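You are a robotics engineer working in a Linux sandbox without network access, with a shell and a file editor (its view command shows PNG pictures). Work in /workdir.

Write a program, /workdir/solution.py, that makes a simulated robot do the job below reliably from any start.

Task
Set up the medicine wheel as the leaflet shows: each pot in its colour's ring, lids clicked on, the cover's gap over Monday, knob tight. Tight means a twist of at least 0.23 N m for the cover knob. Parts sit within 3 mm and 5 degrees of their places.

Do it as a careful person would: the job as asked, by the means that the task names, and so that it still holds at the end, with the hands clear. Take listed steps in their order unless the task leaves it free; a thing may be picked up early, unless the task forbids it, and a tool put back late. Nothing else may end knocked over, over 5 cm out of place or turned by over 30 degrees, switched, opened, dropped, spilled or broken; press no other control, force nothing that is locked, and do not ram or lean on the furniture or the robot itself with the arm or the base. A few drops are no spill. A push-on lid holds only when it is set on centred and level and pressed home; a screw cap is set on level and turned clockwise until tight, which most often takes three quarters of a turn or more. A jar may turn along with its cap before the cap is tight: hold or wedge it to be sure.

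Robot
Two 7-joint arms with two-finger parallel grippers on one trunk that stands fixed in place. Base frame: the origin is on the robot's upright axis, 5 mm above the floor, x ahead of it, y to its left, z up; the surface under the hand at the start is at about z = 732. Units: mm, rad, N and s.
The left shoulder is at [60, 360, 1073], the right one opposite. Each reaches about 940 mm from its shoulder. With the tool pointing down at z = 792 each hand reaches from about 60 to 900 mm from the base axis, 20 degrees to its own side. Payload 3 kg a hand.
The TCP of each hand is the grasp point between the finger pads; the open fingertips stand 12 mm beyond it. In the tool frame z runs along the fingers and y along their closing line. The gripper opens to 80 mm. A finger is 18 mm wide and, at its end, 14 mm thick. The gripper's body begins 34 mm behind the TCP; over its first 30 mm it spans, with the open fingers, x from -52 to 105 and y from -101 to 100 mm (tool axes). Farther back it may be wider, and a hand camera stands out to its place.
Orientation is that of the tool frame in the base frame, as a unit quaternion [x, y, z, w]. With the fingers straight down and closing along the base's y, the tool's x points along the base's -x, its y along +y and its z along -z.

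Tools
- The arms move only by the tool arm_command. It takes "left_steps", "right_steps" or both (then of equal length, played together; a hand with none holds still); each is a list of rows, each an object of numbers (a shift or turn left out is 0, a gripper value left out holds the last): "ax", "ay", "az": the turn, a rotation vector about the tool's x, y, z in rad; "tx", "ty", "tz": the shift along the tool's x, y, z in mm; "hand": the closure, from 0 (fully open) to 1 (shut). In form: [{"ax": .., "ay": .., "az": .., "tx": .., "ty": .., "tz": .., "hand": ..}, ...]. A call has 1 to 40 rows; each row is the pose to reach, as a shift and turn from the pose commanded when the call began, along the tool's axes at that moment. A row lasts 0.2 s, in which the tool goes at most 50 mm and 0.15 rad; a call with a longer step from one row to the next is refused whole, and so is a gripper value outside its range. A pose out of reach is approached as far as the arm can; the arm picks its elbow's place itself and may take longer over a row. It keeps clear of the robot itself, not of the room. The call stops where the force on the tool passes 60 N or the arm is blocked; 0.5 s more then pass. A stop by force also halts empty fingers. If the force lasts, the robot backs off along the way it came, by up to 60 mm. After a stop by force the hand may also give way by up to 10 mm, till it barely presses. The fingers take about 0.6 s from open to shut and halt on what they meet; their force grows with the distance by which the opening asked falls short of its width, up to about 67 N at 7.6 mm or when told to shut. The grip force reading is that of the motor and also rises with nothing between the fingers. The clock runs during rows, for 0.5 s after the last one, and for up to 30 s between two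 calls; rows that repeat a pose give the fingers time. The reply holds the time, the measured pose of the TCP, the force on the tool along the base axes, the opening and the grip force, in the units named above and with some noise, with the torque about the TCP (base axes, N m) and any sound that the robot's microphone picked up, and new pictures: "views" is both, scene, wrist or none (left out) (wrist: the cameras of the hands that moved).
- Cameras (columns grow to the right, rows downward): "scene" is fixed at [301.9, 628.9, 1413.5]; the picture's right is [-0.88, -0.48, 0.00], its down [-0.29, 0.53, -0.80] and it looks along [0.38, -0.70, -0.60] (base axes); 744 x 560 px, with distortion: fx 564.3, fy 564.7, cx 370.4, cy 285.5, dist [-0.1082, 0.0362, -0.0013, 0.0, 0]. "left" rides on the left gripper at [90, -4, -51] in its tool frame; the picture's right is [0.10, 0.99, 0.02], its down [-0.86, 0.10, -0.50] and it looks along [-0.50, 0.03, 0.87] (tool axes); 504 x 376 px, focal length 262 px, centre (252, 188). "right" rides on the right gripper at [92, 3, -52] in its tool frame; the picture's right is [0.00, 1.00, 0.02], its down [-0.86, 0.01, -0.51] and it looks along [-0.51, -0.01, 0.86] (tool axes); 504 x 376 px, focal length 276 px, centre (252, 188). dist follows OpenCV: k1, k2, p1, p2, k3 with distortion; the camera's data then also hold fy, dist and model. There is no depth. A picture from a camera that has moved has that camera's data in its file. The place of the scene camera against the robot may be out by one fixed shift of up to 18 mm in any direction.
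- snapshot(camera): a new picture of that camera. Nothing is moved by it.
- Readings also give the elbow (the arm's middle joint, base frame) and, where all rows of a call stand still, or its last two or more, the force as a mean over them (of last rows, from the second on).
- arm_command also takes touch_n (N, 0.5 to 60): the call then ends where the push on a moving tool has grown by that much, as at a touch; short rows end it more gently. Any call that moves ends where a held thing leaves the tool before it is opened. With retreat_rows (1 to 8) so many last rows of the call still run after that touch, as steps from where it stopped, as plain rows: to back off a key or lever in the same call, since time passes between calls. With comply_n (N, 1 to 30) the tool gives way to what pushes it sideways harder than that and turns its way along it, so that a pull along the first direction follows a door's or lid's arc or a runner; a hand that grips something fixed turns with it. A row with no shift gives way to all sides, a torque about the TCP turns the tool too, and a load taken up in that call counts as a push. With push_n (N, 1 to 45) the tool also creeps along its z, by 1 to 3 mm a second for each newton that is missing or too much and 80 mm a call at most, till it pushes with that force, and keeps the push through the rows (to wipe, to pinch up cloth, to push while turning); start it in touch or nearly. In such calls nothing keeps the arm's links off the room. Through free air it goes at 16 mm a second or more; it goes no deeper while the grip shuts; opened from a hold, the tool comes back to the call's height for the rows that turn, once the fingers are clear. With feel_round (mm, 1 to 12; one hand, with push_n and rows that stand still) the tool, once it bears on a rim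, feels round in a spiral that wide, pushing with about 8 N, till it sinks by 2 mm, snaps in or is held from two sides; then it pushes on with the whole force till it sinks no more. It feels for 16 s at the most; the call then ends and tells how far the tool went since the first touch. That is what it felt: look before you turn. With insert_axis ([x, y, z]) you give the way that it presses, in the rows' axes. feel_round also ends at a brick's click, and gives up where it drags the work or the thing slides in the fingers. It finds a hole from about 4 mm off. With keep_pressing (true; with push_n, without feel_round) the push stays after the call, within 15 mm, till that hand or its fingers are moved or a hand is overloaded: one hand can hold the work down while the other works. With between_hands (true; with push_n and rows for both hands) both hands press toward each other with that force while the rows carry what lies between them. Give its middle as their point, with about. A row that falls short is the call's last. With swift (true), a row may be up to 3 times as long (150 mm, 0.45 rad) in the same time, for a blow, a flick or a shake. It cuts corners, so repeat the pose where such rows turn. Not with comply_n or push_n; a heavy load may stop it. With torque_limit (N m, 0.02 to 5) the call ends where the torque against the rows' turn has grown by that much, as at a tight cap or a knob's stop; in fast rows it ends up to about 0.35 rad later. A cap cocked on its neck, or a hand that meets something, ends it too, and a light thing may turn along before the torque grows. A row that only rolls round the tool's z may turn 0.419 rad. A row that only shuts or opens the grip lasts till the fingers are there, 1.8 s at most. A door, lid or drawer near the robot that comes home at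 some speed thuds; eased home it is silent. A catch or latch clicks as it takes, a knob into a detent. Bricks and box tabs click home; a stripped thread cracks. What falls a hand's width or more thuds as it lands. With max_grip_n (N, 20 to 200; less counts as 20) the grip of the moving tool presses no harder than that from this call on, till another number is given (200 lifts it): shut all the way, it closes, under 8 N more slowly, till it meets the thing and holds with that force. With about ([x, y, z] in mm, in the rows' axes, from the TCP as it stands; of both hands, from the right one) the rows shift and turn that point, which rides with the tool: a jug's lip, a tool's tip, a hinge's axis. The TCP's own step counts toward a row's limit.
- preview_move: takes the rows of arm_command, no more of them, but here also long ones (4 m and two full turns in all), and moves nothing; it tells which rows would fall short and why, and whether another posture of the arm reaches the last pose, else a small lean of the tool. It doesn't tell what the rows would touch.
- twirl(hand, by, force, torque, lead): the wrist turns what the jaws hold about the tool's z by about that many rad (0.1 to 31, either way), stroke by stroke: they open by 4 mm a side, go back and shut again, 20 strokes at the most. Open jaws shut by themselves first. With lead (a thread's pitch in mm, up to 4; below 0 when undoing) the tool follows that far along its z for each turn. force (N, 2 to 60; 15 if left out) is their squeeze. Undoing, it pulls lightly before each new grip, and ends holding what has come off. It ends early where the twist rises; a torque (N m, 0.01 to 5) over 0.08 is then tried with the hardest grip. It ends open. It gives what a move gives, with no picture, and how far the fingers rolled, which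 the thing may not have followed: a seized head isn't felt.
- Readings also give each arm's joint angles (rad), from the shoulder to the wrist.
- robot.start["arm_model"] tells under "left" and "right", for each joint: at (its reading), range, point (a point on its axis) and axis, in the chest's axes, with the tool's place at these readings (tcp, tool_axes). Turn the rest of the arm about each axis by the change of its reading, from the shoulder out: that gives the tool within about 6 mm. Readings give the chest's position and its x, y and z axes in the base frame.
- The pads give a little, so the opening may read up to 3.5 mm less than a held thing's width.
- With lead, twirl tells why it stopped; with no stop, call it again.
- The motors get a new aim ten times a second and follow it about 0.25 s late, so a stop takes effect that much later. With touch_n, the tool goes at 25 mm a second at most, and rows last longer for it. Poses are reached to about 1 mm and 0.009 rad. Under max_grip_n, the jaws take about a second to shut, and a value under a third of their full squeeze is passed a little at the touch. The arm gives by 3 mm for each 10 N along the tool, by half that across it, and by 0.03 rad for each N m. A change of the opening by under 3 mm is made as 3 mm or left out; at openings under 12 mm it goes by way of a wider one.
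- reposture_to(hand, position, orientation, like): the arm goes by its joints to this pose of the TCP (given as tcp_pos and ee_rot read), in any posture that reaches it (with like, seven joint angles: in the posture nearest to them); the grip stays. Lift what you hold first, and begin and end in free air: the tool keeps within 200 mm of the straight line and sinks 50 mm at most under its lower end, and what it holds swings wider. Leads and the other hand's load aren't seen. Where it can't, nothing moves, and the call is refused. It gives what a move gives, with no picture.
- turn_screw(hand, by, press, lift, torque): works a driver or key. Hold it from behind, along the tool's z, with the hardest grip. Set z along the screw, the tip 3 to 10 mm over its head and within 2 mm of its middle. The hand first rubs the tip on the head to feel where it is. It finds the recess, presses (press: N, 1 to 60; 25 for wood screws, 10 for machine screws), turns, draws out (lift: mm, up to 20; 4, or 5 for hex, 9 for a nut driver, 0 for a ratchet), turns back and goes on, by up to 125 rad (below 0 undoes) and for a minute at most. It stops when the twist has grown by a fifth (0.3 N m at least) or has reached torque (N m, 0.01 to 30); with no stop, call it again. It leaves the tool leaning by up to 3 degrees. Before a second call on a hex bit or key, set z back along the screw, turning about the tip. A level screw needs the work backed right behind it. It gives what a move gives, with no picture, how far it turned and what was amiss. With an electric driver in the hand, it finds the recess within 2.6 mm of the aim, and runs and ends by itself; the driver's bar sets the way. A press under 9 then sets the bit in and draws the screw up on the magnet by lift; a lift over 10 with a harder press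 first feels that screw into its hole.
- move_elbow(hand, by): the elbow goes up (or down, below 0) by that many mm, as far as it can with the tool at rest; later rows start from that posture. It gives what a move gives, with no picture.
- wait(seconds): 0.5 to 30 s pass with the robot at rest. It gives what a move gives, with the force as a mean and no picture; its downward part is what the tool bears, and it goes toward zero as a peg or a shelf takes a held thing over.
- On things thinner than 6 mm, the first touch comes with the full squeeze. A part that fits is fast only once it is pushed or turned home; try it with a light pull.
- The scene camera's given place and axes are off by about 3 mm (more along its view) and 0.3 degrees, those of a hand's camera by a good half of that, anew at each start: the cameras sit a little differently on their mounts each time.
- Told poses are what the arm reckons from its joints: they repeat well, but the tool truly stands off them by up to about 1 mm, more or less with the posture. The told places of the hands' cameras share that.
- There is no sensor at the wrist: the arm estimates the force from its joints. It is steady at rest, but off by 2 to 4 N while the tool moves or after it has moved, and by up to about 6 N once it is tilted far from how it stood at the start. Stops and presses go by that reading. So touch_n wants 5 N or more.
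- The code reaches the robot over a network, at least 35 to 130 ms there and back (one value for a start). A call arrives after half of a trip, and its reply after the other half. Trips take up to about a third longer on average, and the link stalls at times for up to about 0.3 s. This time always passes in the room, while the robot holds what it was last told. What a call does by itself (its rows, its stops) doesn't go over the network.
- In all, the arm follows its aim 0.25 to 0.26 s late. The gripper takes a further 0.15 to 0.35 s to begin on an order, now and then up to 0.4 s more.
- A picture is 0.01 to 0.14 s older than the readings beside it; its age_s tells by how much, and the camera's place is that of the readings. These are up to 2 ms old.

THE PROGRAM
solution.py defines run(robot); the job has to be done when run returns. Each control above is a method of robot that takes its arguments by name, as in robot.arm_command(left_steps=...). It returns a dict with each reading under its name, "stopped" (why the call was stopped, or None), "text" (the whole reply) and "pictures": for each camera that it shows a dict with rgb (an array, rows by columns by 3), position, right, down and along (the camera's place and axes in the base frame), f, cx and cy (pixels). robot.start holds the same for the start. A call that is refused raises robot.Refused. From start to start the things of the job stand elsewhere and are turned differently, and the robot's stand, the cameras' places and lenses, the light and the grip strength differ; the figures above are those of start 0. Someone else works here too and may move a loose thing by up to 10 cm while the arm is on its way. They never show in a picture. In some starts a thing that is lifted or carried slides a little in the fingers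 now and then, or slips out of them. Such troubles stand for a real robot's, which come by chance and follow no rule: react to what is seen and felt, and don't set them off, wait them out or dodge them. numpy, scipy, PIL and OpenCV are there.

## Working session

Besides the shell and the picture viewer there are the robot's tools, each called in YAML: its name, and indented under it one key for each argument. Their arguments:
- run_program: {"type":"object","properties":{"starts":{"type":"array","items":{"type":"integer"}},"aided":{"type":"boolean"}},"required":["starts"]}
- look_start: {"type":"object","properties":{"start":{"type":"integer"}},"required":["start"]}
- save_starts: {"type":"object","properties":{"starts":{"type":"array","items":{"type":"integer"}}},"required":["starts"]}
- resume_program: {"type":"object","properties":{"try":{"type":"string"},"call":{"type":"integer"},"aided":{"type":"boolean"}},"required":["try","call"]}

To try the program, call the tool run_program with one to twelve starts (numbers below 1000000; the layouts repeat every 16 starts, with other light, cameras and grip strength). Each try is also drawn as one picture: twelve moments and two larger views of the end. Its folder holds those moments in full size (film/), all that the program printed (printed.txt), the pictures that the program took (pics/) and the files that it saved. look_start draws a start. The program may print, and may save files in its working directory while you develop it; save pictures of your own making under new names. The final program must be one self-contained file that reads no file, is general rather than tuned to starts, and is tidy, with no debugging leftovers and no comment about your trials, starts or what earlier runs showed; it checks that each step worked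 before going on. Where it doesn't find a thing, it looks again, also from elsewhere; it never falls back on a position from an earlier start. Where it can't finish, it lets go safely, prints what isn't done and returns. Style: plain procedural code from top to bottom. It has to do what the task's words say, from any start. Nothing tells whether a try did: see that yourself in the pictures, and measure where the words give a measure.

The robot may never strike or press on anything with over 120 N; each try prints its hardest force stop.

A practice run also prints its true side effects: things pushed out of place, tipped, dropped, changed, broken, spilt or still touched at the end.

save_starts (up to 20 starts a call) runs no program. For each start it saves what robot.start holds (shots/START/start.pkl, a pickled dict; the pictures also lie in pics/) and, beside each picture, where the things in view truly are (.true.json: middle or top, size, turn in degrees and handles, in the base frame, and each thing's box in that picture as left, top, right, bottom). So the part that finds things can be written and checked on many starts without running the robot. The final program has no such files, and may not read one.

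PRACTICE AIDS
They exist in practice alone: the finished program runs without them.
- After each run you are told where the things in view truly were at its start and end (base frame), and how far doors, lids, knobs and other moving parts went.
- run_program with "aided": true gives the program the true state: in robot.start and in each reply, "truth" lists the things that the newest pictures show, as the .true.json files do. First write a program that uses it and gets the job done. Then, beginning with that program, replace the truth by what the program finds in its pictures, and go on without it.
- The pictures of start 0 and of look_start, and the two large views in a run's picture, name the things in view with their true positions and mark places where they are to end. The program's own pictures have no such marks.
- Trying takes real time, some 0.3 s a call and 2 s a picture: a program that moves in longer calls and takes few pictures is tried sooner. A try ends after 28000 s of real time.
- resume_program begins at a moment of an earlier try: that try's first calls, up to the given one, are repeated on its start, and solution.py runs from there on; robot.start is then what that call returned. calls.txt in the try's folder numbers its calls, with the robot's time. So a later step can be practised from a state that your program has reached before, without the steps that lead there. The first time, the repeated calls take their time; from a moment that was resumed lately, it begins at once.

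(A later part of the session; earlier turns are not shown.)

run_program:
  starts: [248,249,250,251,252,253,254,255]

```text
start 248: the program ran to its end; ended at 1189 s after 691 calls; force stops 0; side effects: none; picture: runs/029_start248/film.png
truly, at the start (base frame, mm): medicine wheel base middle [602.0, 35.0, 853.0], turned 35.0 degrees; red pot middle [809.0, 234.0, 823.0], turned -60.0 degrees; orange pot middle [543.0, 400.0, 823.0], turned 95.0 degrees; yellow pot middle [411.0, 440.0, 823.0], turned 66.0 degrees; green pot middle [901.0, 453.0, 823.0], turned 1.0 degrees; blue pot middle [698.0, 259.0, 823.0], turned -38.0 degrees; purple pot middle [621.0, 311.0, 823.0], turned -108.0 degrees; pink pot middle [613.0, 393.0, 823.0], turned 153.0 degrees; centre sleeve middle [494.0, 278.0, 826.0], turned -154.0 degrees; slotted cover middle [900.0, -221.0, 814.0], turned 174.0 degrees; thick washer middle [766.0, -224.0, 808.0], turned 12.0 degrees; pot lid middle [760.0, -122.0, 810.0], turned 113.0 degrees; pot lid middle [671.0, -427.0, 810.0], turned -121.0 degrees; pot lid middle [501.0, -264.0, 810.0], turned -49.0 degrees; pot lid middle [471.0, -350.0, 810.0], turned 135.0 degrees; pot lid middle [803.0, 64.0, 810.0], turned 12.0 degrees
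truly, at the end (base frame, mm): medicine wheel base middle [601.0, 34.0, 853.0], turned 34.0 degrees; red pot middle [635.0, -15.0, 837.0], turned -56.0 degrees; orange pot middle [584.0, -23.0, 837.0], turned 95.0 degrees; yellow pot middle [545.0, 12.0, 837.0], turned 64.0 degrees; blue pot middle [592.0, 94.0, 837.0], turned -38.0 degrees; purple pot middle [642.0, 79.0, 837.0], turned -30.0 degrees; pink pot middle [661.0, 30.0, 837.0], turned 149.0 degrees; centre sleeve middle [601.0, 34.0, 841.0], turned -154.0 degrees; slotted cover middle [599.0, 38.0, 872.0], turned 33.0 degrees; thick washer middle [601.0, 35.0, 886.0], turned 11.0 degrees; pot lid middle [545.0, 12.0, 854.0], turned 113.0 degrees; pot lid middle [592.0, 94.0, 854.0], turned -121.0 degrees; pot lid middle [661.0, 30.0, 854.0], turned -53.0 degrees; pot lid middle [642.0, 79.0, 855.0], turned 135.0 degrees; pot lid middle [584.0, -23.0, 854.0], turned 52.0 degrees; pot lid middle [549.0, 65.0, 854.0], turned 35.0 degrees
The yellow pot is not in the fingers; looking for it.
The red pot is not in the fingers; looking for it.
The purple pot is not in the fingers; looking for it.
The knob took a twist of about 0.68 N m.

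start 249: the program ran to its end; ended at 894 s after 593 calls; force stops 0; side effects: none; picture: runs/029_start249/film.png
truly, at the start (base frame, mm): medicine wheel base middle [571.0, 0.0, 731.0], turned -1.0 degrees; red pot middle [503.0, 232.0, 707.0], turned -125.0 degrees; orange pot middle [590.0, 391.0, 707.0], turned 117.0 degrees; yellow pot middle [459.0, 270.0, 707.0], turned 162.0 degrees; green pot middle [694.0, 164.0, 707.0], turned 117.0 degrees; blue pot middle [582.0, 149.0, 707.0], turned 158.0 degrees; purple pot middle [727.0, -42.0, 707.0], turned 154.0 degrees; pink pot middle [634.0, 432.0, 707.0], turned 45.0 degrees; centre sleeve middle [578.0, 266.0, 710.0], turned -6.0 degrees; slotted cover middle [795.0, -229.0, 699.0], turned -48.0 degrees; thick washer middle [698.0, 7.0, 695.0], turned 38.0 degrees; pot lid middle [736.0, 376.0, 697.0], turned -6.0 degrees; pot lid middle [407.0, -85.0, 697.0], turned 129.0 degrees; pot lid middle [609.0, -194.0, 697.0], turned -94.0 degrees; pot lid middle [556.0, -138.0, 697.0], turned -21.0 degrees; pot lid middle [536.0, -381.0, 697.0], turned 5.0 degrees
truly, at the end (base frame, mm): medicine wheel base middle [573.0, 0.0, 731.0], turned 3.0 degrees; red pot middle [576.0, -59.0, 718.0], turned -119.0 degrees; orange pot middle [529.0, -39.0, 718.0], turned 111.0 degrees; yellow pot middle [516.0, 10.0, 718.0], turned 161.0 degrees; pink pot middle [621.0, -35.0, 718.0], turned 49.0 degrees; centre sleeve middle [573.0, 0.0, 721.0], turned -1.0 degrees; slotted cover middle [573.0, 3.0, 747.0], turned 2.0 degrees; pot lid middle [576.0, -59.0, 732.0], turned -4.0 degrees; pot lid middle [529.0, -39.0, 732.0], turned 7.0 degrees; pot lid middle [621.0, -35.0, 732.0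], turned 85.0 degrees; cover knob middle [573.0, 0.0, 769.0], turned 173.0 degrees; talc middle [435.0, 457.0, 804.0], turned -15.0 degrees; laundry detergent middle [556.0, 617.0, 826.0], turned -168.0 degrees
The knob took a twist of about 0.64 N m.

start 250: the program ran to its end; ended at 892 s after 581 calls; force stops 0; side effects: none; picture: runs/029_start250/film.png
truly, at the start (base frame, mm): medicine wheel base middle [617.0, -34.0, 688.0], turned -120.0 degrees; red pot middle [668.0, 224.0, 660.0], turned -31.0 degrees; orange pot middle [548.0, 325.0, 660.0], turned -45.0 degrees; yellow pot middle [450.0, 263.0, 660.0], turned 26.0 degrees; green pot middle [603.0, 156.0, 660.0], turned -65.0 degrees; blue pot middle [725.0, 155.0, 660.0], turned -145.0 degrees; purple pot middle [708.0, 326.0, 660.0], turned -35.0 degrees; pink pot middle [351.0, 54.0, 660.0], turned -123.0 degrees; centre sleeve middle [778.0, 230.0, 663.0], turned 122.0 degrees; slotted cover middle [706.0, -299.0, 652.0], turned -87.0 degrees; thick washer middle [429.0, -429.0, 647.0], turned 25.0 degrees; pot lid middle [475.0, -260.0, 649.0], turned 159.0 degrees; pot lid middle [562.0, -213.0, 649.0], turned -35.0 degrees; pot lid middle [327.0, -202.0, 649.0], turned -117.0 degrees; pot lid middle [557.0, 252.0, 649.0], turned 76.0 degrees; pot lid middle [743.0, 82.0, 649.0], turned 40.0 degrees
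truly, at the end (base frame, mm): medicine wheel base middle [618.0, -34.0, 688.0], turned -119.0 degrees; red pot middle [566.0, -6.0, 673.0], turned -56.0 degrees; orange pot middle [608.0, 25.0, 673.0], turned -97.0 degrees; yellow pot middle [658.0, 10.0, 673.0], turned 26.0 degrees; green pot middle [677.0, -38.0, 673.0], turned -67.0 degrees; blue pot middle [652.0, -82.0, 673.0], turned 169.0 degrees; purple pot middle [602.0, -91.0, 673.0], turned -32.0 degrees; pink pot middle [563.0, -57.0, 673.0], turned -119.0 degrees; centre sleeve middle [618.0, -34.0, 677.0], turned 121.0 degrees; slotted cover middle [621.0, -36.0, 706.0], turned -117.0 degrees; thick washer middle [617.0, -34.0, 718.0], turned 33.0 degrees; pot lid middle [658.0, 10.0, 689.0], turned 158.0 degrees; pot lid middle [602.0, -91.0, 690.0], turned -31.0 degrees; pot lid middle [566.0, -6.0, 690.0], turned -118.0 degrees; pot lid middle [652.0, -82.0, 689.0], turned 79.0 degrees; pot lid middle [563.0, -57.0, 689.0], turned 8.0 degrees
The knob took a twist of about 0.64 N m.

start 251: the program ran to its end; ended at 1119 s after 691 calls; force stops 0; side effects: none; picture: runs/029_start251/film.png
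truly, at the start (base frame, mm): medicine wheel base middle [687.0, 72.0, 764.0], turned -15.0 degrees; red pot middle [760.0, 511.0, 735.0], turned -61.0 degrees; orange pot middle [479.0, 211.0, 735.0], turned 15.0 degrees; yellow pot middle [563.0, 333.0, 735.0], turned 150.0 degrees; green pot middle [848.0, 451.0, 735.0], turned 75.0 degrees; blue pot middle [685.0, 505.0, 735.0], turned -92.0 degrees; purple pot middle [419.0, 432.0, 735.0], turned -96.0 degrees; pink pot middle [861.0, 234.0, 735.0], turned 176.0 degrees; centre sleeve middle [808.0, 324.0, 739.0], turned -94.0 degrees; slotted cover middle [896.0, -198.0, 727.0], turned 82.0 degrees; pot lid middle [484.0, -376.0, 724.0], turned -28.0 degrees; pot lid middle [748.0, -419.0, 724.0], turned 147.0 degrees; pot lid middle [511.0, -161.0, 724.0], turned -153.0 degrees; pot lid middle [738.0, -289.0, 724.0], turned 41.0 degrees; pot lid middle [714.0, -207.0, 724.0], turned 109.0 degrees; pot lid middle [490.0, 13.0, 724.0], turned 32.0 degrees
truly, at the end (base frame, mm): medicine wheel base middle [687.0, 72.0, 764.0], turned -15.0 degrees; red pot middle [669.0, 5.0, 749.0], turned -66.0 degrees; orange pot middle [623.0, 44.0, 749.0], turned 14.0 degrees; yellow pot middle [626.0, 105.0, 749.0], turned 149.0 degrees; green pot middle [674.0, 140.0, 749.0], turned 49.0 degrees; blue pot middle [732.0, 124.0, 749.0], turned -94.0 degrees; purple pot middle [756.0, 69.0, 749.0], turned 55.0 degrees; pink pot middle [728.0, 16.0, 749.0], turned -179.0 degrees; centre sleeve middle [687.0, 72.0, 752.0], turned -94.0 degrees; slotted cover middle [689.0, 76.0, 781.0], turned -16.0 degrees; pot lid middle [732.0, 124.0, 764.0], turned 15.0 degrees; pot lid middle [669.0, 5.0, 764.0], turned 145.0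 degrees; pot lid middle [756.0, 69.0, 764.0], turned -154.0 degrees; pot lid middle [623.0, 44.0, 764.0], turned 69.0 degrees; pot lid middle [674.0, 140.0, 764.0], turned 111.0 degrees; pot lid middle [728.0, 16.0, 764.0], turned 26.0 degrees
The purple pot is not in the fingers; looking for it.
The purple pot is not in the fingers; looking for it.
The knob took a twist of about 0.67 N m.

start 252: the program ran to its end; ended at 929 s after 597 calls; force stops 0; side effects: none; picture: runs/029_start252/film.png
truly, at the start (base frame, mm): medicine wheel base middle [622.0, 113.0, 727.0], turned -92.0 degrees; red pot middle [636.0, 418.0, 697.0], turned 112.0 degrees; orange pot middle [456.0, 96.0, 697.0], turned 4.0 degrees; yellow pot middle [725.0, 396.0, 697.0], turned -40.0 degrees; green pot middle [518.0, 225.0, 697.0], turned 112.0 degrees; blue pot middle [764.0, 149.0, 697.0], turned 30.0 degrees; purple pot middle [383.0, 285.0, 697.0], turned -90.0 degrees; pink pot middle [788.0, 509.0, 697.0], turned -55.0 degrees; centre sleeve middle [545.0, 337.0, 701.0], turned 46.0 degrees; slotted cover middle [812.0, -176.0, 688.0], turned 88.0 degrees; thick washer middle [824.0, -60.0, 683.0], turned -127.0 degrees; pot lid middle [679.0, 273.0, 685.0], turned 97.0 degrees; pot lid middle [705.0, -368.0, 685.0], turned 83.0 degrees; pot lid middle [689.0, -176.0, 685.0], turned 134.0 degrees; pot lid middle [638.0, -58.0, 685.0], turned 8.0 degrees; pot lid middle [527.0, -132.0, 685.0], turned -26.0 degrees
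truly, at the end (base frame, mm): medicine wheel base middle [626.0, 115.0, 727.0], turned -92.0 degrees; red pot middle [562.0, 117.0, 711.0], turned 115.0 degrees; orange pot middle [589.0, 167.0, 711.0], turned 1.0 degrees; yellow pot middle [644.0, 177.0, 711.0], turned -75.0 degrees; green pot middle [686.0, 140.0, 711.0], turned 118.0 degrees; blue pot middle [683.0, 84.0, 711.0], turned 135.0 degrees; purple pot middle [638.0, 51.0, 711.0], turned -90.0 degrees; pink pot middle [584.0, 66.0, 711.0], turned -23.0 degrees; centre sleeve middle [627.0, 115.0, 715.0], turned 44.0 degrees; slotted cover middle [631.0, 115.0, 745.0], turned -91.0 degrees; thick washer middle [627.0, 115.0, 758.0], turned -117.0 degrees; pot lid middle [584.0, 66.0, 727.0], turned 74.0 degrees; pot lid middle [644.0, 177.0, 727.0], turned 80.0 degrees; pot lid middle [638.0, 51.0, 727.0], turned 154.0 degrees; pot lid middle [683.0, 84.0, 727.0], turned -7.0 degrees; pot lid middle [589.0, 167.0, 727.0], turned -28.0 degrees
The knob took a twist of about 0.75 N m.

start 253: the program ran to its end; ended at 882 s after 583 calls; force stops 0; side effects: none; picture: runs/029_start253/film.png
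truly, at the start (base frame, mm): medicine wheel base middle [596.0, 22.0, 769.0], turned -92.0 degrees; red pot middle [741.0, 48.0, 741.0], turned 124.0 degrees; orange pot middle [523.0, 227.0, 741.0], turned -78.0 degrees; yellow pot middle [706.0, 149.0, 741.0], turned -132.0 degrees; green pot middle [437.0, 234.0, 741.0], turned -13.0 degrees; blue pot middle [726.0, 344.0, 741.0], turned 109.0 degrees; purple pot middle [417.0, 27.0, 741.0], turned 111.0 degrees; pink pot middle [616.0, 205.0, 741.0], turned 36.0 degrees; centre sleeve middle [684.0, 231.0, 744.0], turned 22.0 degrees; slotted cover middle [740.0, -252.0, 732.0], turned -34.0 degrees; thick washer middle [555.0, -397.0, 728.0], turned -117.0 degrees; pot lid middle [352.0, -180.0, 729.0], turned -138.0 degrees; pot lid middle [454.0, -136.0, 729.0], turned -162.0 degrees; pot lid middle [312.0, -276.0, 729.0], turned 91.0 degrees; pot lid middle [572.0, -299.0, 729.0], turned 88.0 degrees; pot lid middle [466.0, -272.0, 729.0], turned 80.0 degrees
truly, at the end (base frame, mm): medicine wheel base middle [596.0, 24.0, 769.0], turned -91.0 degrees; red pot middle [534.0, 25.0, 754.0], turned 52.0 degrees; orange pot middle [558.0, 72.0, 754.0], turned -74.0 degrees; yellow pot middle [611.0, 84.0, 754.0], turned -133.0 degrees; green pot middle [652.0, 49.0, 754.0], turned -15.0 degrees; blue pot middle [651.0, -4.0, 754.0], turned 105.0 degrees; purple pot middle [608.0, -37.0, 754.0], turned 114.0 degrees; pink pot middle [556.0, -24.0, 754.0], turned 7.0 degrees; centre sleeve middle [596.0, 24.0, 758.0], turned 21.0 degrees; slotted cover middle [600.0, 24.0, 787.0], turned -91.0 degrees; pot lid middle [534.0, 25.0, 770.0], turned -139.0 degrees; pot lid middle [556.0, -24.0, 770.0],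 turned -164.0 degrees; pot lid middle [558.0, 72.0, 770.0], turned 90.0 degrees; pot lid middle [611.0, 84.0, 770.0], turned 86.0 degrees; pot lid middle [652.0, 49.0, 770.0], turned 79.0 degrees; pot lid middle [651.0, -4.0, 770.0], turned -173.0 degrees
The knob took a twist of about 0.69 N m.

start 254: the program ran to its end; ended at 851 s after 571 calls; force stops 0; side effects: none; picture: runs/029_start254/film.png
truly, at the start (base frame, mm): medicine wheel base middle [673.0, 58.0, 657.0], turned 68.0 degrees; red pot middle [540.0, 369.0, 632.0], turned -80.0 degrees; orange pot middle [408.0, 381.0, 632.0], turned 73.0 degrees; yellow pot middle [707.0, 325.0, 632.0], turned -132.0 degrees; green pot middle [666.0, 426.0, 632.0], turned -141.0 degrees; blue pot middle [356.0, 69.0, 632.0], turned -10.0 degrees; purple pot middle [363.0, 263.0, 632.0], turned -63.0 degrees; pink pot middle [460.0, 45.0, 632.0], turned 172.0 degrees; centre sleeve middle [520.0, 228.0, 635.0], turned 81.0 degrees; slotted cover middle [823.0, -225.0, 624.0], turned 99.0 degrees; thick washer middle [438.0, -280.0, 620.0], turned -6.0 degrees; pot lid middle [522.0, 102.0, 622.0], turned -34.0 degrees; pot lid middle [455.0, -18.0, 622.0], turned -163.0 degrees; pot lid middle [586.0, 417.0, 622.0], turned -107.0 degrees; pot lid middle [696.0, -441.0, 622.0], turned 107.0 degrees; pot lid middle [494.0, -121.0, 622.0], turned -121.0 degrees
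truly, at the end (base frame, mm): medicine wheel base middle [703.0, -2.0, 657.0], turned 68.0 degrees; red pot middle [762.0, -27.0, 644.0], turned -98.0 degrees; orange pot middle [721.0, -64.0, 644.0], turned 71.0 degrees; yellow pot middle [666.0, -55.0, 644.0], turned 154.0 degrees; green pot middle [640.0, -6.0, 644.0], turned -119.0 degrees; blue pot middle [660.0, 45.0, 644.0], turned -13.0 degrees; purple pot middle [714.0, 60.0, 644.0], turned -66.0 degrees; pink pot middle [759.0, 29.0, 644.0], turned -146.0 degrees; slotted cover middle [700.0, -1.0, 673.0], turned 68.0 degrees; pot lid middle [759.0, 29.0, 658.0], turned -32.0 degrees; pot lid middle [714.0, 60.0, 658.0], turned -162.0 degrees; pot lid middle [666.0, -55.0, 658.0], turned -105.0 degrees; pot lid middle [762.0, -27.0, 658.0], turned 36.0 degrees; pot lid middle [640.0, -6.0, 658.0], turned -120.0 degrees; pot lid middle [660.0, 45.0, 658.0], turned -127.0 degrees; cover knob middle [703.0, -2.0, 696.0], turned 173.0 degrees
The knob took a twist of about 0.60 N m.

start 255: the program ran to its end; ended at 849 s after 545 calls; force stops 0; side effects: none; picture: runs/029_start255/film.png
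truly, at the start (base frame, mm): medicine wheel base middle [703.0, -127.0, 839.0], turned 96.0 degrees; red pot middle [689.0, 57.0, 810.0], turned -145.0 degrees; orange pot middle [714.0, 202.0, 810.0], turned -156.0 degrees; yellow pot middle [486.0, -53.0, 810.0], turned -142.0 degrees; green pot middle [455.0, 133.0, 810.0], turned -172.0 degrees; blue pot middle [820.0, 239.0, 810.0], turned 102.0 degrees; purple pot middle [822.0, 113.0, 810.0], turned 84.0 degrees; pink pot middle [627.0, 294.0, 810.0], turned -154.0 degrees; centre sleeve middle [561.0, 43.0, 814.0], turned -108.0 degrees; slotted cover middle [814.0, -479.0, 801.0], turned -141.0 degrees; thick washer middle [755.0, 33.0, 796.0], turned 76.0 degrees; pot lid middle [444.0, -531.0, 798.0], turned -107.0 degrees; pot lid middle [588.0, -457.0, 798.0], turned 167.0 degrees; pot lid middle [633.0, -393.0, 798.0], turned 145.0 degrees; pot lid middle [603.0, -295.0, 798.0], turned 6.0 degrees; pot lid middle [496.0, -285.0, 798.0], turned 0.0 degrees
truly, at the end (base frame, mm): medicine wheel base middle [701.0, -128.0, 839.0], turned 96.0 degrees; red pot middle [766.0, -120.0, 824.0], turned -142.0 degrees; yellow pot middle [695.0, -193.0, 824.0], turned -175.0 degrees; green pot middle [646.0, -163.0, 824.0], turned -174.0 degrees; blue pot middle [640.0, -106.0, 824.0], turned 77.0 degrees; purple pot middle [680.0, -66.0, 824.0], turned 87.0 degrees; pink pot middle [736.0, -71.0, 824.0], turned -159.0 degrees; slotted cover middle [697.0, -128.0, 857.0], turned 99.0 degrees; thick washer middle [702.0, -128.0, 870.0], turned 88.0 degrees; pot lid middle [680.0, -66.0, 840.0], turned -105.0 degrees; pot lid middle [695.0, -193.0, 840.0], turned 165.0 degrees; pot lid middle [640.0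, -106.0, 840.0], turned 147.0 degrees; pot lid middle [736.0, -71.0, 840.0], turned 5.0 degrees; pot lid middle [748.0, -174.0, 840.0], turned 4.0 degrees; pot lid middle [646.0, -163.0, 840.0], turned 8.0 degrees; pot lid middle [766.0, -120.0, 840.0], turned 175.0 degrees
The knob took a twist of about 0.75 N m.
```

```bash
cd /workdir; ls runs/029_start248/film | tail -5; ls runs/029_start248/pics | tail -4
python3 - <<'EOF'
import glob
from PIL import Image, ImageDraw
ims=[]
for s in range(248,256):
    fs=sorted(glob.glob(f'/workdir/runs/029_start{s}/pics/*.png'))
    im=Image.open(fs[-2]).convert('RGB'); ImageDraw.Draw(im).text((5,5),str(s),fill=(255,0,0)); ims.append(im)
W,H=ims[0].size
m=Image.new('RGB',(W*4,H*2))
for i,im in enumerate(ims): m.paste(im,((i%4)*W,(i//4)*H))
m.save('/workdir/dev/m.png')
EOF
```

```text
07_546s.png
08_757s.png
09_889s.png
10_1051s.png
11_1189s.png
743_right.json
743_right.png
744_right.json
744_right.png
```

View /workdir/dev/m.png

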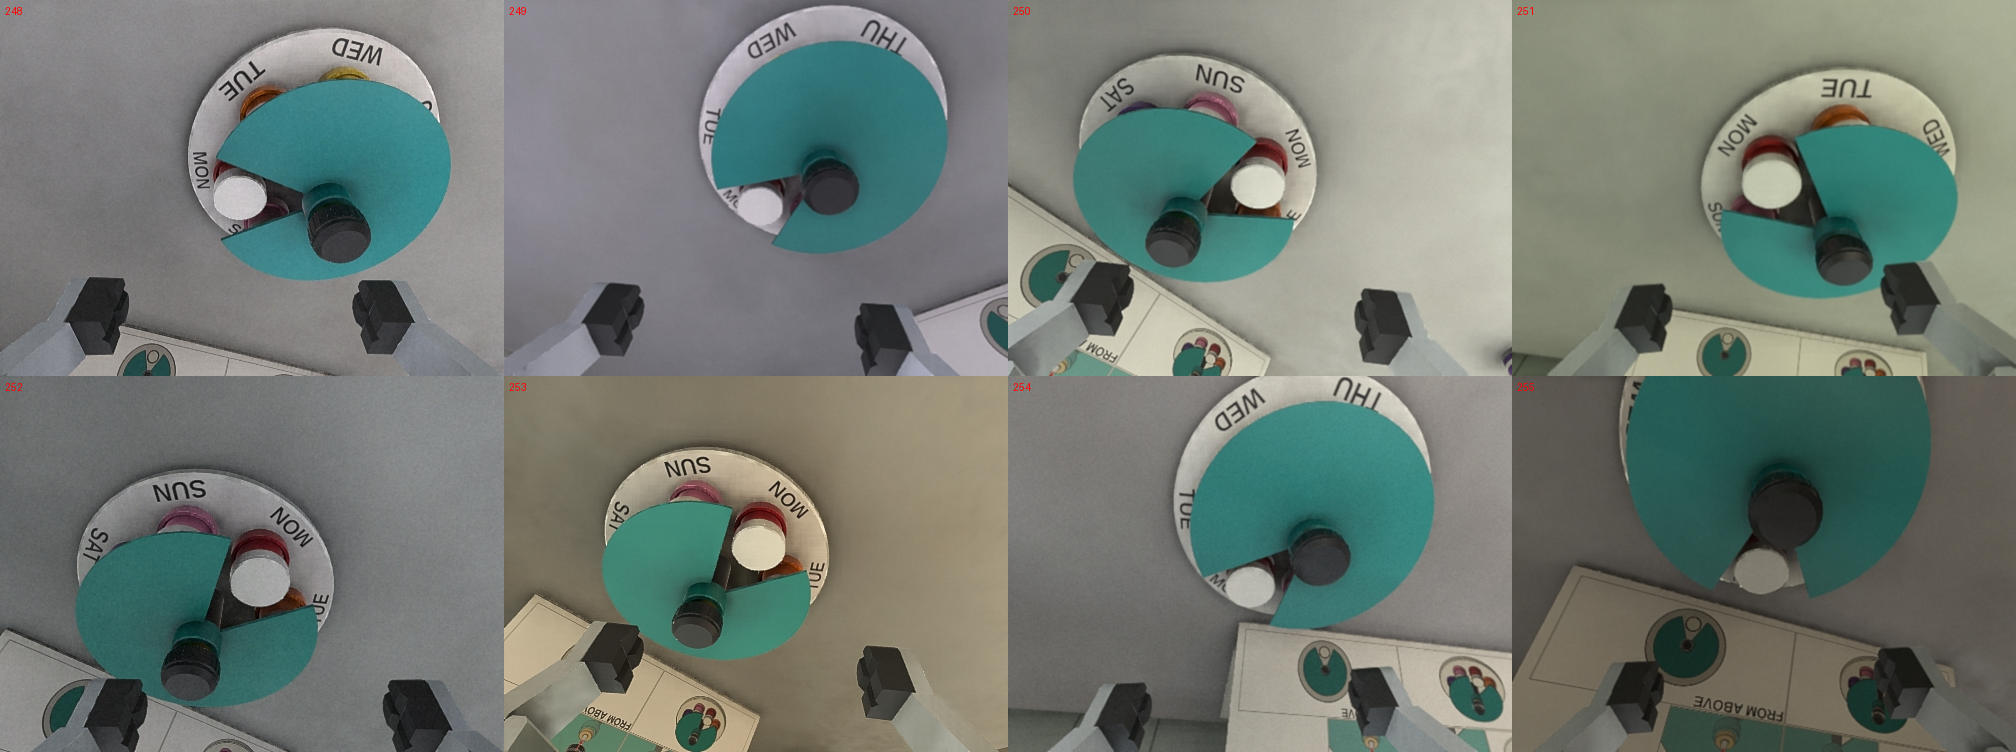

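View /workdir/runs/029_start254/film.png

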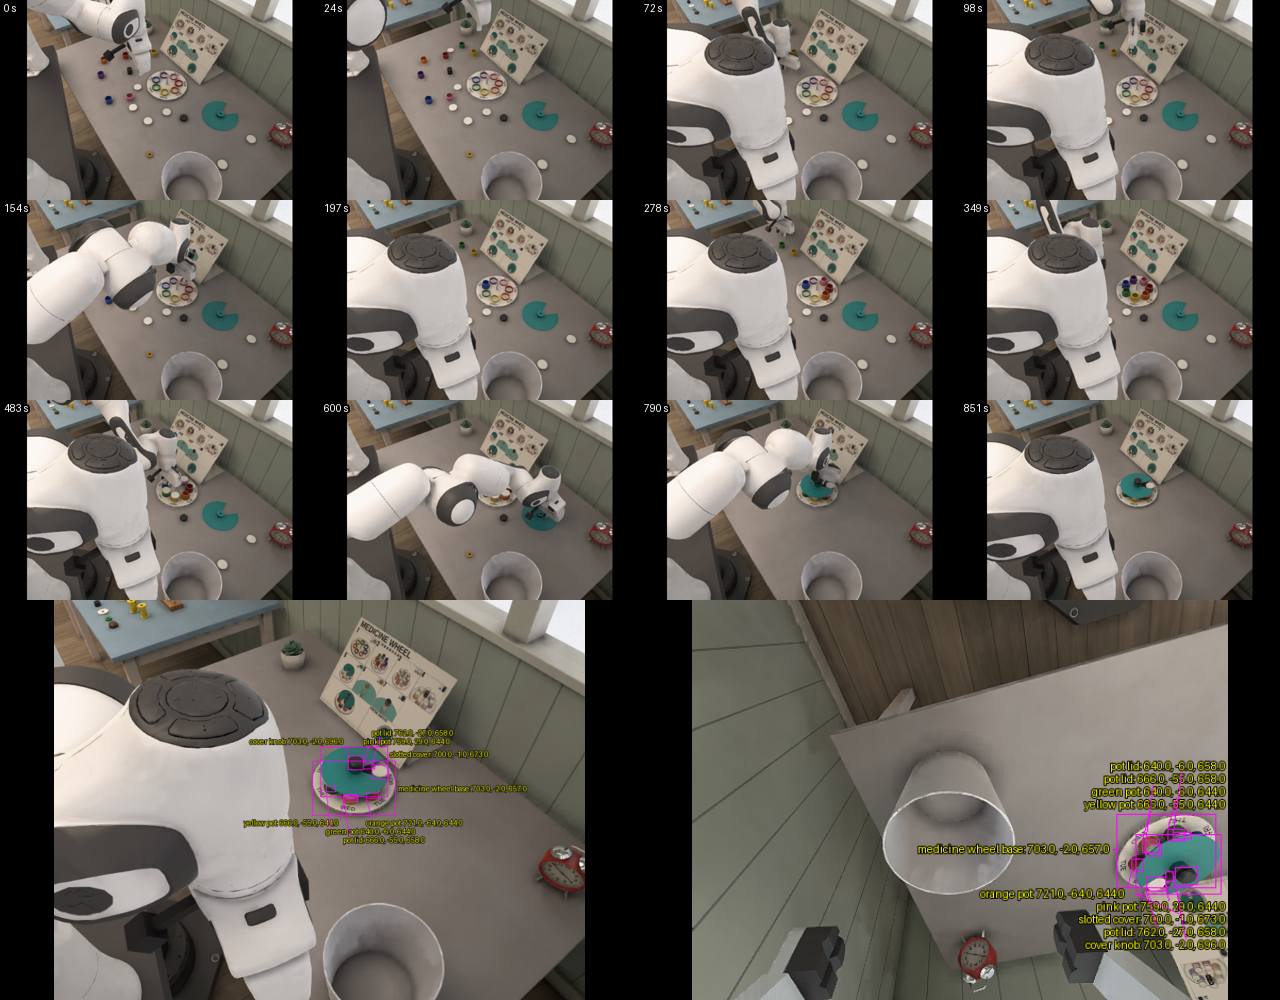

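```bash
cd /workdir; cat dev/pl.py; cat dev/mo.py; sed -n 975,1085p solution.py; sed -n 280,405p solution.py
```

```text
import glob,json,sys
fs=sorted(glob.glob(sys.argv[1]+'/pics/*.json'),key=lambda f:int(f.split('/')[-1].split('_')[0]))
for f in fs[int(sys.argv[2]):]:
    p=json.load(open(f))['position']; print(f.split('/')[-1][:5],*[round(x) for x in p],end='; ')
print()
from PIL import Image
import glob,sys
ns=sys.argv[2:]
W=Image.new('RGB',(378*4,282*((len(ns)+3)//4)))
for k,n in enumerate(ns): W.paste(Image.open(glob.glob(f'{sys.argv[1]}/pics/{n}_*.png')[0]).convert('RGB').resize((378,282)),(k%4*378,k//4*282))
W.save('/workdir/dev/m.png')
def look_from_above(x, y, tilt):
    """Both hands take a view from high up, one to each side of this place."""
    move_hands({hand: [np.array([x, y + 260 * side, world['high'], 0, tilt])] for hand, side in SIDE.items()})
    return [look(hand) for hand in SIDE]


def survey():
    """Find the wheel, the parts and whatever else stands on the table, and calibrate both hands."""
    views, spare, points = [], [], []
    for x, y, tilt in STATIONS:
        beside, here, ahead = (look_from_above(x + dx, y + dy, tilt) for dx, dy in ((0, 60), (0, 0), (60, 0)))
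        views += here
        spare += beside + ahead
        points += map(solid_points, here, beside, ahead)
    if not (find_wheel(views) or find_wheel(spare)):
        raise RuntimeError('the wheel was not found')
    missing = find_parts(views) and find_parts(views + spare)
    if len(missing) > 9:
        raise RuntimeError('most parts were not found')
    map_obstacles(np.vstack(points))
    world['area'] = cv2.convexHull(np.float32([part['place'][:2] for part in world['parts']]))
    nearer, farther = sorted(SIDE, key=lambda hand: apart(shoulder(hand), world['wheel']))
    measure_up(nearer, True)
    measure_up(farther, False)
    for part in world['parts']:
        place, yaw = fit_part(part['views'], part['kind'], on_table(part['place']), part['yaw'], (4, 3, 2))
        part.update(place=place, yaw=yaw)
    for kind in missing:
        world['parts'].append(dict(kind=kind, place=world['wheel'], yaw=0.0, seated=False, day=None))
        find_again(world['parts'][-1])
    map_obstacles(np.vstack(points))


def feel_height(hand, point):
    """Touch what lies at about this point with the end of one finger. Returns its height, or None."""
    pose, cost = best_stance(hand, point, 0)
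    pose[:3] += 6 * heading(pose[3] + 90)
    world[hand]['opening'] = 0.0
    if cost > RISKY or not travel(hand, at_height(pose, pose[2] + 18)):
        return None
    z = lower(hand, pose[2] - 24)
    move(hand, at_height(pose, pose[2] + 18))
    world[hand]['opening'] = 80.0
    return z - tip_drop(pose[4]) if pose[2] - 19 < z < pose[2] + 16 else None


def look_at(hand, point, twist, height, back=-15):
    """Look at a point from this high up and this far back, with the hand at this twist, or as nearly as the arm can."""
    outward = bearing(point - shoulder(hand))
    yaw = outward + SIDE[hand] * twist
    for nearer, higher in itertools.product(sorted(range(-150, 300, 15), key=abs), range(0, 240, 40)):
        tips = point - back * heading(yaw) - nearer * heading(outward) + (height + higher - 12) * UP
        poses, costs = stances(hand, tips, 0, 80, np.array([yaw]))
        if costs[0] < 3:
            travel(hand, poses[0])
            break
    return look(hand)


def calibrate(hand, views, with_width):
    """Fit the wheel and the camera's seat on its bracket to close views from several sides and to the survey's."""
    def draw(n, view):
        x, y, monday = n[:3] if any(view is close for close in views) else n[3:6]
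        return drawn(view, 'wheel', on_table([x, y]), rotation(monday), n[7:], n[6])

    distant, surveyed = world['overview']
    numbers = fit(views + [view for view in distant if view['hand'] == hand], draw,
                  [*world['wheel'][:2], world['monday'], *surveyed, world['scale'][0], *world['mount'][hand]],
                  [10] * 6 + [0.1 if with_width else 1e-5, 1, 1, 2, 0.1, 0.1, 0.1], (14, 10, 7, 4, 3, 2, 1.5))
    before = world['mount'][hand], world['scale'][0]
    world['mount'][hand], world['scale'][0] = numbers[7:], numbers[6]
    place = on_table(numbers)
    shares = [support(view, 'wheel', place, rotation(numbers[2]), 0.1) for view in views]
    if all(share > 0.62 for share in shares):
        world.update(wheel=place, monday=numbers[2])
        return True
    world['mount'][hand], world['scale'][0] = before
    return False


def measure_up(hand, with_size):
    """Touch the table, and the post for the kit's height, and calibrate the hand's camera on the wheel."""
    engage(hand)
    for attempt in range(4):
        if 'table' not in world[hand]:
            z = feel_height(hand, free_spot(15 + 10 * attempt, np.array([600, 120 * SIDE[hand], 0])))
            if z is None:
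                continue
            world['table'] = world[hand]['table'] = z
        views = [look_at(hand, world['wheel'], twist, height)
                 for twist, height in ((75, 135), (-170, 135), (-85, 135), (0, 230), (0, 135))]
        if not calibrate(hand, views, with_size):
            world['wheel'], world['monday'] = search_wheel(look_at(hand, world['wheel'], 0, 300))
            continue
        top = feel_height(hand, seat_place(None, SHAPE['post'][1])) if with_size else None
        if top is not None:
            world['scale'][1] = (top - world['table']) / SHAPE['post'][1]
        if not with_size or top is not None and calibrate(hand, views, with_size):
            return
    raise RuntimeError(f'the {hand} hand could not measure the wheel')


def locate_wheel(hand):
    """Bring the wheel's place up to date, from higher up where need be. Returns the view that showed it."""
    view = look(hand)
    for twist, height in ((0, 260), (-90, 320), (60, 360), (0, 400), (0, 300)):
        if track_wheel(past_load(view)):
            return view
        view = look_at(hand, world['wheel'], twist, height)
    raise RuntimeError('the wheel is not to be seen any more')

    shown = (sample(view['free'], pixels[None])[0] > 0) & colours.any(1)
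    return offsets, shown & (peak > 2) & (peak >= np.maximum(before, after)), shown


def fit(views, draw, start, spread, reaches):
    """Adjust the numbers in start, each known to about its spread, till draw(numbers, view) lies on the edges."""
    numbers, pull = np.array(start, float), np.diag(1 / np.square(spread))
    for reach in reaches:
        slopes, misses = [], []
        for view in views:
            pixels, normals, colours = draw(numbers, view)
            offsets, found, _ = edge_offsets(view, pixels, normals, colours, reach)
            nudged = [draw(numbers + nudge, view)[0] for nudge in np.eye(len(numbers)) / 1000]
            slopes.append(1000 * ((nudged - pixels) * normals).sum(2).T[found])
            misses.append(offsets[found])
        slopes, misses, change = np.vstack(slopes), np.concatenate(misses), 0 * numbers
        for width in (2.0, 1.0, 0.6, 0.4, 0.4):
            weighted = slopes.T / (1 + ((misses - slopes @ change) / (width * reach)) ** 2) ** 2
            change = np.linalg.solve(weighted @ slopes + pull, weighted @ misses + pull @ (start - numbers))
        numbers += change
    return numbers


def support(view, kind, place, turn, least=0.6):
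    """The share of a part's outline that the picture bears out; NaN where too little of it is in view."""
    pixels, normals, colours = drawn(view, kind, place, turn)
    slack = 1.0 + 0.5 * view['f'] / np.linalg.norm(place - view['eye'])
    offsets, found, shown = edge_offsets(view, pixels, normals, colours, 2 * slack)
    return (found & (abs(offsets) < slack)).sum() / shown.sum() if shown.mean() > least else np.nan


def fit_part(views, kind, place, yaw, reaches, rise=0.01):
    """Place and yaw of a part that stands near the given ones; its height is known to about rise."""
    numbers = fit(views, lambda n, view: drawn(view, kind, n[:3], rotation(n[3])), [*place, yaw],
                  [20, 20, rise, 20], reaches)
    return numbers[:3], numbers[3]


# ---------------------------------------------------------------- finding things

def ring_pattern(view, z):
    """Pixels of the rings, by their number, where a view shows at least five in the wheel's pattern."""
    spots = [(k, centre, complex(*on_level(view, centre, z)[:2])) for k, day in enumerate(DAYS)
             for centre, _ in blobs(view, day)]
    ring, places = np.array([s[0] for s in spots]), np.array([s[2] for s in spots])
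    spoke = np.exp(-2j * np.pi * ring / 7)
    best, best_score = {}, 0
    for i, j in itertools.combinations(range(len(spots)), 2):
        arm = (places[i] - places[j]) / (spoke[i] - spoke[j]) if ring[i] != ring[j] else 0
        if 0.7 < abs(arm) / RING_CIRCLE < 1.4:
            miss = abs(places - places[i] - arm * (spoke - spoke[i])) / abs(arm)
            match = {ring[n]: n for n in sorted(np.flatnonzero(miss < 0.12), key=lambda n: -miss[n])}
            score = sum(1 - 4 * miss[n] for n in match.values())
            if len(match) >= 5 and score > best_score:
                best, best_score = {k: spots[n][1] for k, n in match.items()}, score
    return best


def find_wheel(views):
    """Triangulate the rings, which gives the wheel's place and width and the table's height."""
    def misses(numbers, sightings):
        rings = numbers[:3] + numbers[4] * ring_offsets() @ rotation(numbers[3]).T + 19 * UP
        return np.concatenate([(project(view, rings[list(seen)]) - list(seen.values())).ravel()
                               for view, seen in sightings])

    sightings = [(view, seen) for view in views if (seen := ring_pattern(view, world['table'] + 19))]
    best = []
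    for pair in itertools.combinations(sightings, 2):
        view, seen = pair[0]
        rings = np.array([on_level(view, pixel, world['table']) for pixel in seen.values()])
        start = [*rings.mean(0), bearing(rings[0] - rings.mean(0)) + list(seen)[0] * 360 / 7, 1]
        numbers = least_squares(misses, start, args=[pair]).x
        agreeing = [s for s in sightings if abs(misses(numbers, [s])).mean() < 2.5]
        plausible = apart(view['eye'], pair[1][0]['eye']) > 100 and 0.75 < numbers[4] < 1.3
        if plausible and len(agreeing) > max(len(best), 1):
            best, wheel = agreeing, least_squares(misses, numbers, args=[agreeing], loss='soft_l1').x
    if best:
        views = [view for view, _ in best]
        wheel = fit(views, lambda n, view: drawn(view, 'wheel', n[:3], rotation(n[3]), width=n[4]), wheel,
                    [10, 10, 10, 10, 0.1], (4, 3, 2))
        world.update(wheel=wheel[:3], monday=wheel[3], table=wheel[2], scale=np.array([wheel[4], 1.0]),
                     overview=(views, wheel[[0, 1, 3]]))
    return bool(best)


def search_wheel(view):
    """Rough place and turn of the wheel near where it last stood, from its plate's rim and its rings' colours."""
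    def shade(points):
        pixels = project(view, points)
        return np.where(sample(view['free'], pixels)[..., None] > 0, sample(view['rgb'], pixels), np.nan)

    places = world['wheel'] + np.mgrid[-130:131:3, -130:131:3, 0:1].reshape(3, -1).T
    inside, outside = (shade(places[:, None] + (size('wheel')[0] + off) * heading(np.arange(0, 360, 5.0)) + 12 * UP)
                       for off in (-3, 3))
    place = places[np.nansum(np.clip(inside.min(2) - outside.min(2), -25, 25), 1).argmax()]
    turns, circle = np.arange(0, 360, 2.0), 19 * heading(np.arange(0, 360, 15.0)) + 21 * UP
    rings = [place + world['scale'][0] * (RING_CIRCLE * heading(turns - k * 360 / 7)[:, None] + circle)
             for k in range(7)]
    match = sum(np.nansum(shade(ring) @ tint(day), 1) for ring, day in zip(rings, DAYS))
    return place, turns[match.argmax()]


def track_wheel(view):
    """Bring the wheel's place up to date from a close view. Returns whether the view shows it."""
    place, turn = world['wheel'], world['monday']
    for reaches in ((5, 3, 2, 1.5), (12, 8, 5, 3, 2, 1.5)):
        place, turn = fit_part([view], 'wheel', on_table(place), turn, reaches, 0.2)
        share = support(view, 'wheel', place, rotation(turn), 0.04)
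        if share > (0.3 if apart(place, world['wheel']) < 2 else 0.52):
            world.update(wheel=place, monday=turn)
            return True
        place, turn = search_wheel(view)
    return False


def gap_bearing(view, place):
    """The direction in which a cover at this place shows least of its colour."""
    angles = np.arange(0, 360, 3.0)
    pixels = project(view, place + size('cover')[0] * np.array([0.55, 0.7, 0.85])[:, None, None] * heading(angles))
    colour = sample(view['rgb'], pixels) @ tint('cover')
    shown = sample(view['free'], pixels) > 0
    colour = np.where(shown, colour > 0.4 * np.percentile(colour, 90), 0.6).mean(0)
    return angles[ndimage.gaussian_filter1d(colour, 5, mode='wrap').argmin()]


def hue_at(view, kind, place):
```

```bash
cd /workdir; python3 dev/pl.py runs/029_start254 0 | cut -c1-1700; echo; python3 dev/pl.py runs/029_start255 -28; grep -n snapshot runs/029_start254/calls.txt | sed -n 46,58p; ls runs/029_start254/film
```

```text
000_l 356 251 1026; 000_s 313 -680 1496; 000_r 385 -67 1002; 003_l 359 174 1113; 004_r 355 -341 1115; 006_l 359 114 1113; 007_r 356 -400 1116; 010_l 418 114 1112; 011_r 416 -399 1115; 013_l 488 60 1113; 014_r 485 -455 1115; 016_l 488 0 1112; 017_r 486 -514 1116; 020_l 549 -2 1113; 021_r 545 -515 1116; 024_l 520 287 1113; 025_r 516 -226 1115; 027_l 519 232 1112; 028_r 516 -284 1115; 030_l 579 230 1114; 031_r 575 -284 1116; 034_l 490 518 1113; 035_r 487 5 1116; 037_l 488 460 1112; 038_r 486 -53 1114; 040_l 548 460 1112; 041_r 546 -54 1116; 044_l 357 405 1112; 045_r 354 -110 1115; 047_l 358 345 1113; 048_r 356 -170 1117; 050_l 418 344 1114; 051_r 415 -169 1115; 054_l 239 518 1125; 055_r 234 4 1128; 057_l 237 459 1126; 058_r 234 -54 1128; 060_l 296 460 1125; 061_r 294 -54 1128; 064_l 226 290 1124;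 065_r 224 -225 1128; 067_l 227 229 1125; 068_r 224 -285 1128; 070_l 286 228 1126; 071_r 283 -285 1129; 074_l 238 60 1126; 075_r 234 -455 1129; 077_l 238 0 1125; 078_r 234 -513 1128; 080_l 296 -2 1125; 081_r 295 -514 1129; 092_l 625 2 802; 095_l 748 40 802; 097_l 700 132 802; 100_l 604 93 897; 102_l 604 93 802; 104_l 605 92 967; 107_l 650 -53 802; 110_l 775 -22 802; 112_l 734 73 802; 115_l 635 39 896; 117_l 635 39 802; 131_r 650 60 807; 134_r 780 20 807; 136_r 730 -76 807; 138_r 630 -35 901; 141_r 630 -36 808; 143_r 264 48 783; 146_r 265 47 730; 152_r 566 28 796; 155_r 566 29 729; 161_r 566 29 803; 167_l 451 315 754; 169_l 453 313 701; 176_l 663 -51 769; 178_l 662 -51 701; 185_l 661 -50 773; 187_l 314 408 766; 189_l 314 408 714; 196_l 629 -32 779; 198_l 629 -32 712; 205_l 628 -32 787; 207_l 423 136 767; 209_l 422 134 714; 216_l 669 73 779; 218_l 670 73 713; 224_l 670 72 787; 227_l 58

409_r 621 -142 968; 411_r 621 -141 918; 418_r 621 -140 988; 424_r 483 -4 968; 426_r 484 -4 915; 432_r 624 -172 995; 434_r 624 -172 989; 441_r 624 -173 989; 443_r 773 -558 969; 445_r 774 -558 891; 451_r 655 -51 970; 458_r 655 -52 989; 461_r 690 -21 1017; 462_r 690 -21 1017; 467_l 709 120 957; 469_l 711 121 870; 476_l 642 -50 956; 478_l 643 -50 951; 485_l 643 -49 977; 490_r 406 -200 971; 492_r 406 -201 892; 500_r 784 -86 966; 502_r 784 -85 960; 511_r 664 -46 989; 514_r 784 -86 1004; 590_r 632 -152 1048; 592_r 648 -158 1018; 593_r 648 -158 1018; 
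70:70 50.4 s snapshot
72:72 52.1 s snapshot
73:73 52.2 s snapshot
81:81 78.0 s snapshot
83:83 86.2 s snapshot
85:85 89.8 s snapshot
87:87 93.4 s snapshot
89:89 95.0 s snapshot
91:91 98.4 s snapshot
93:93 101.7 s snapshot
95:95 109.9 s snapshot
97:97 113.5 s snapshot
99:99 117.1 s snapshot
00_0s.png
01_24s.png
02_72s.png
03_98s.png
04_154s.png
05_197s.png
06_278s.png
07_349s.png
08_483s.png
09_600s.png
10_790s.png
11_851s.png
```

```bash
cd /workdir; python3 dev/mo.py runs/029_start254 003 013 020 031 041 051 064 070 074 080 092 102; cp dev/m.png dev/m2.png; python3 dev/mo.py runs/029_start255 451 458 461 485 511 514 590 593
```

```text
(no output)
```

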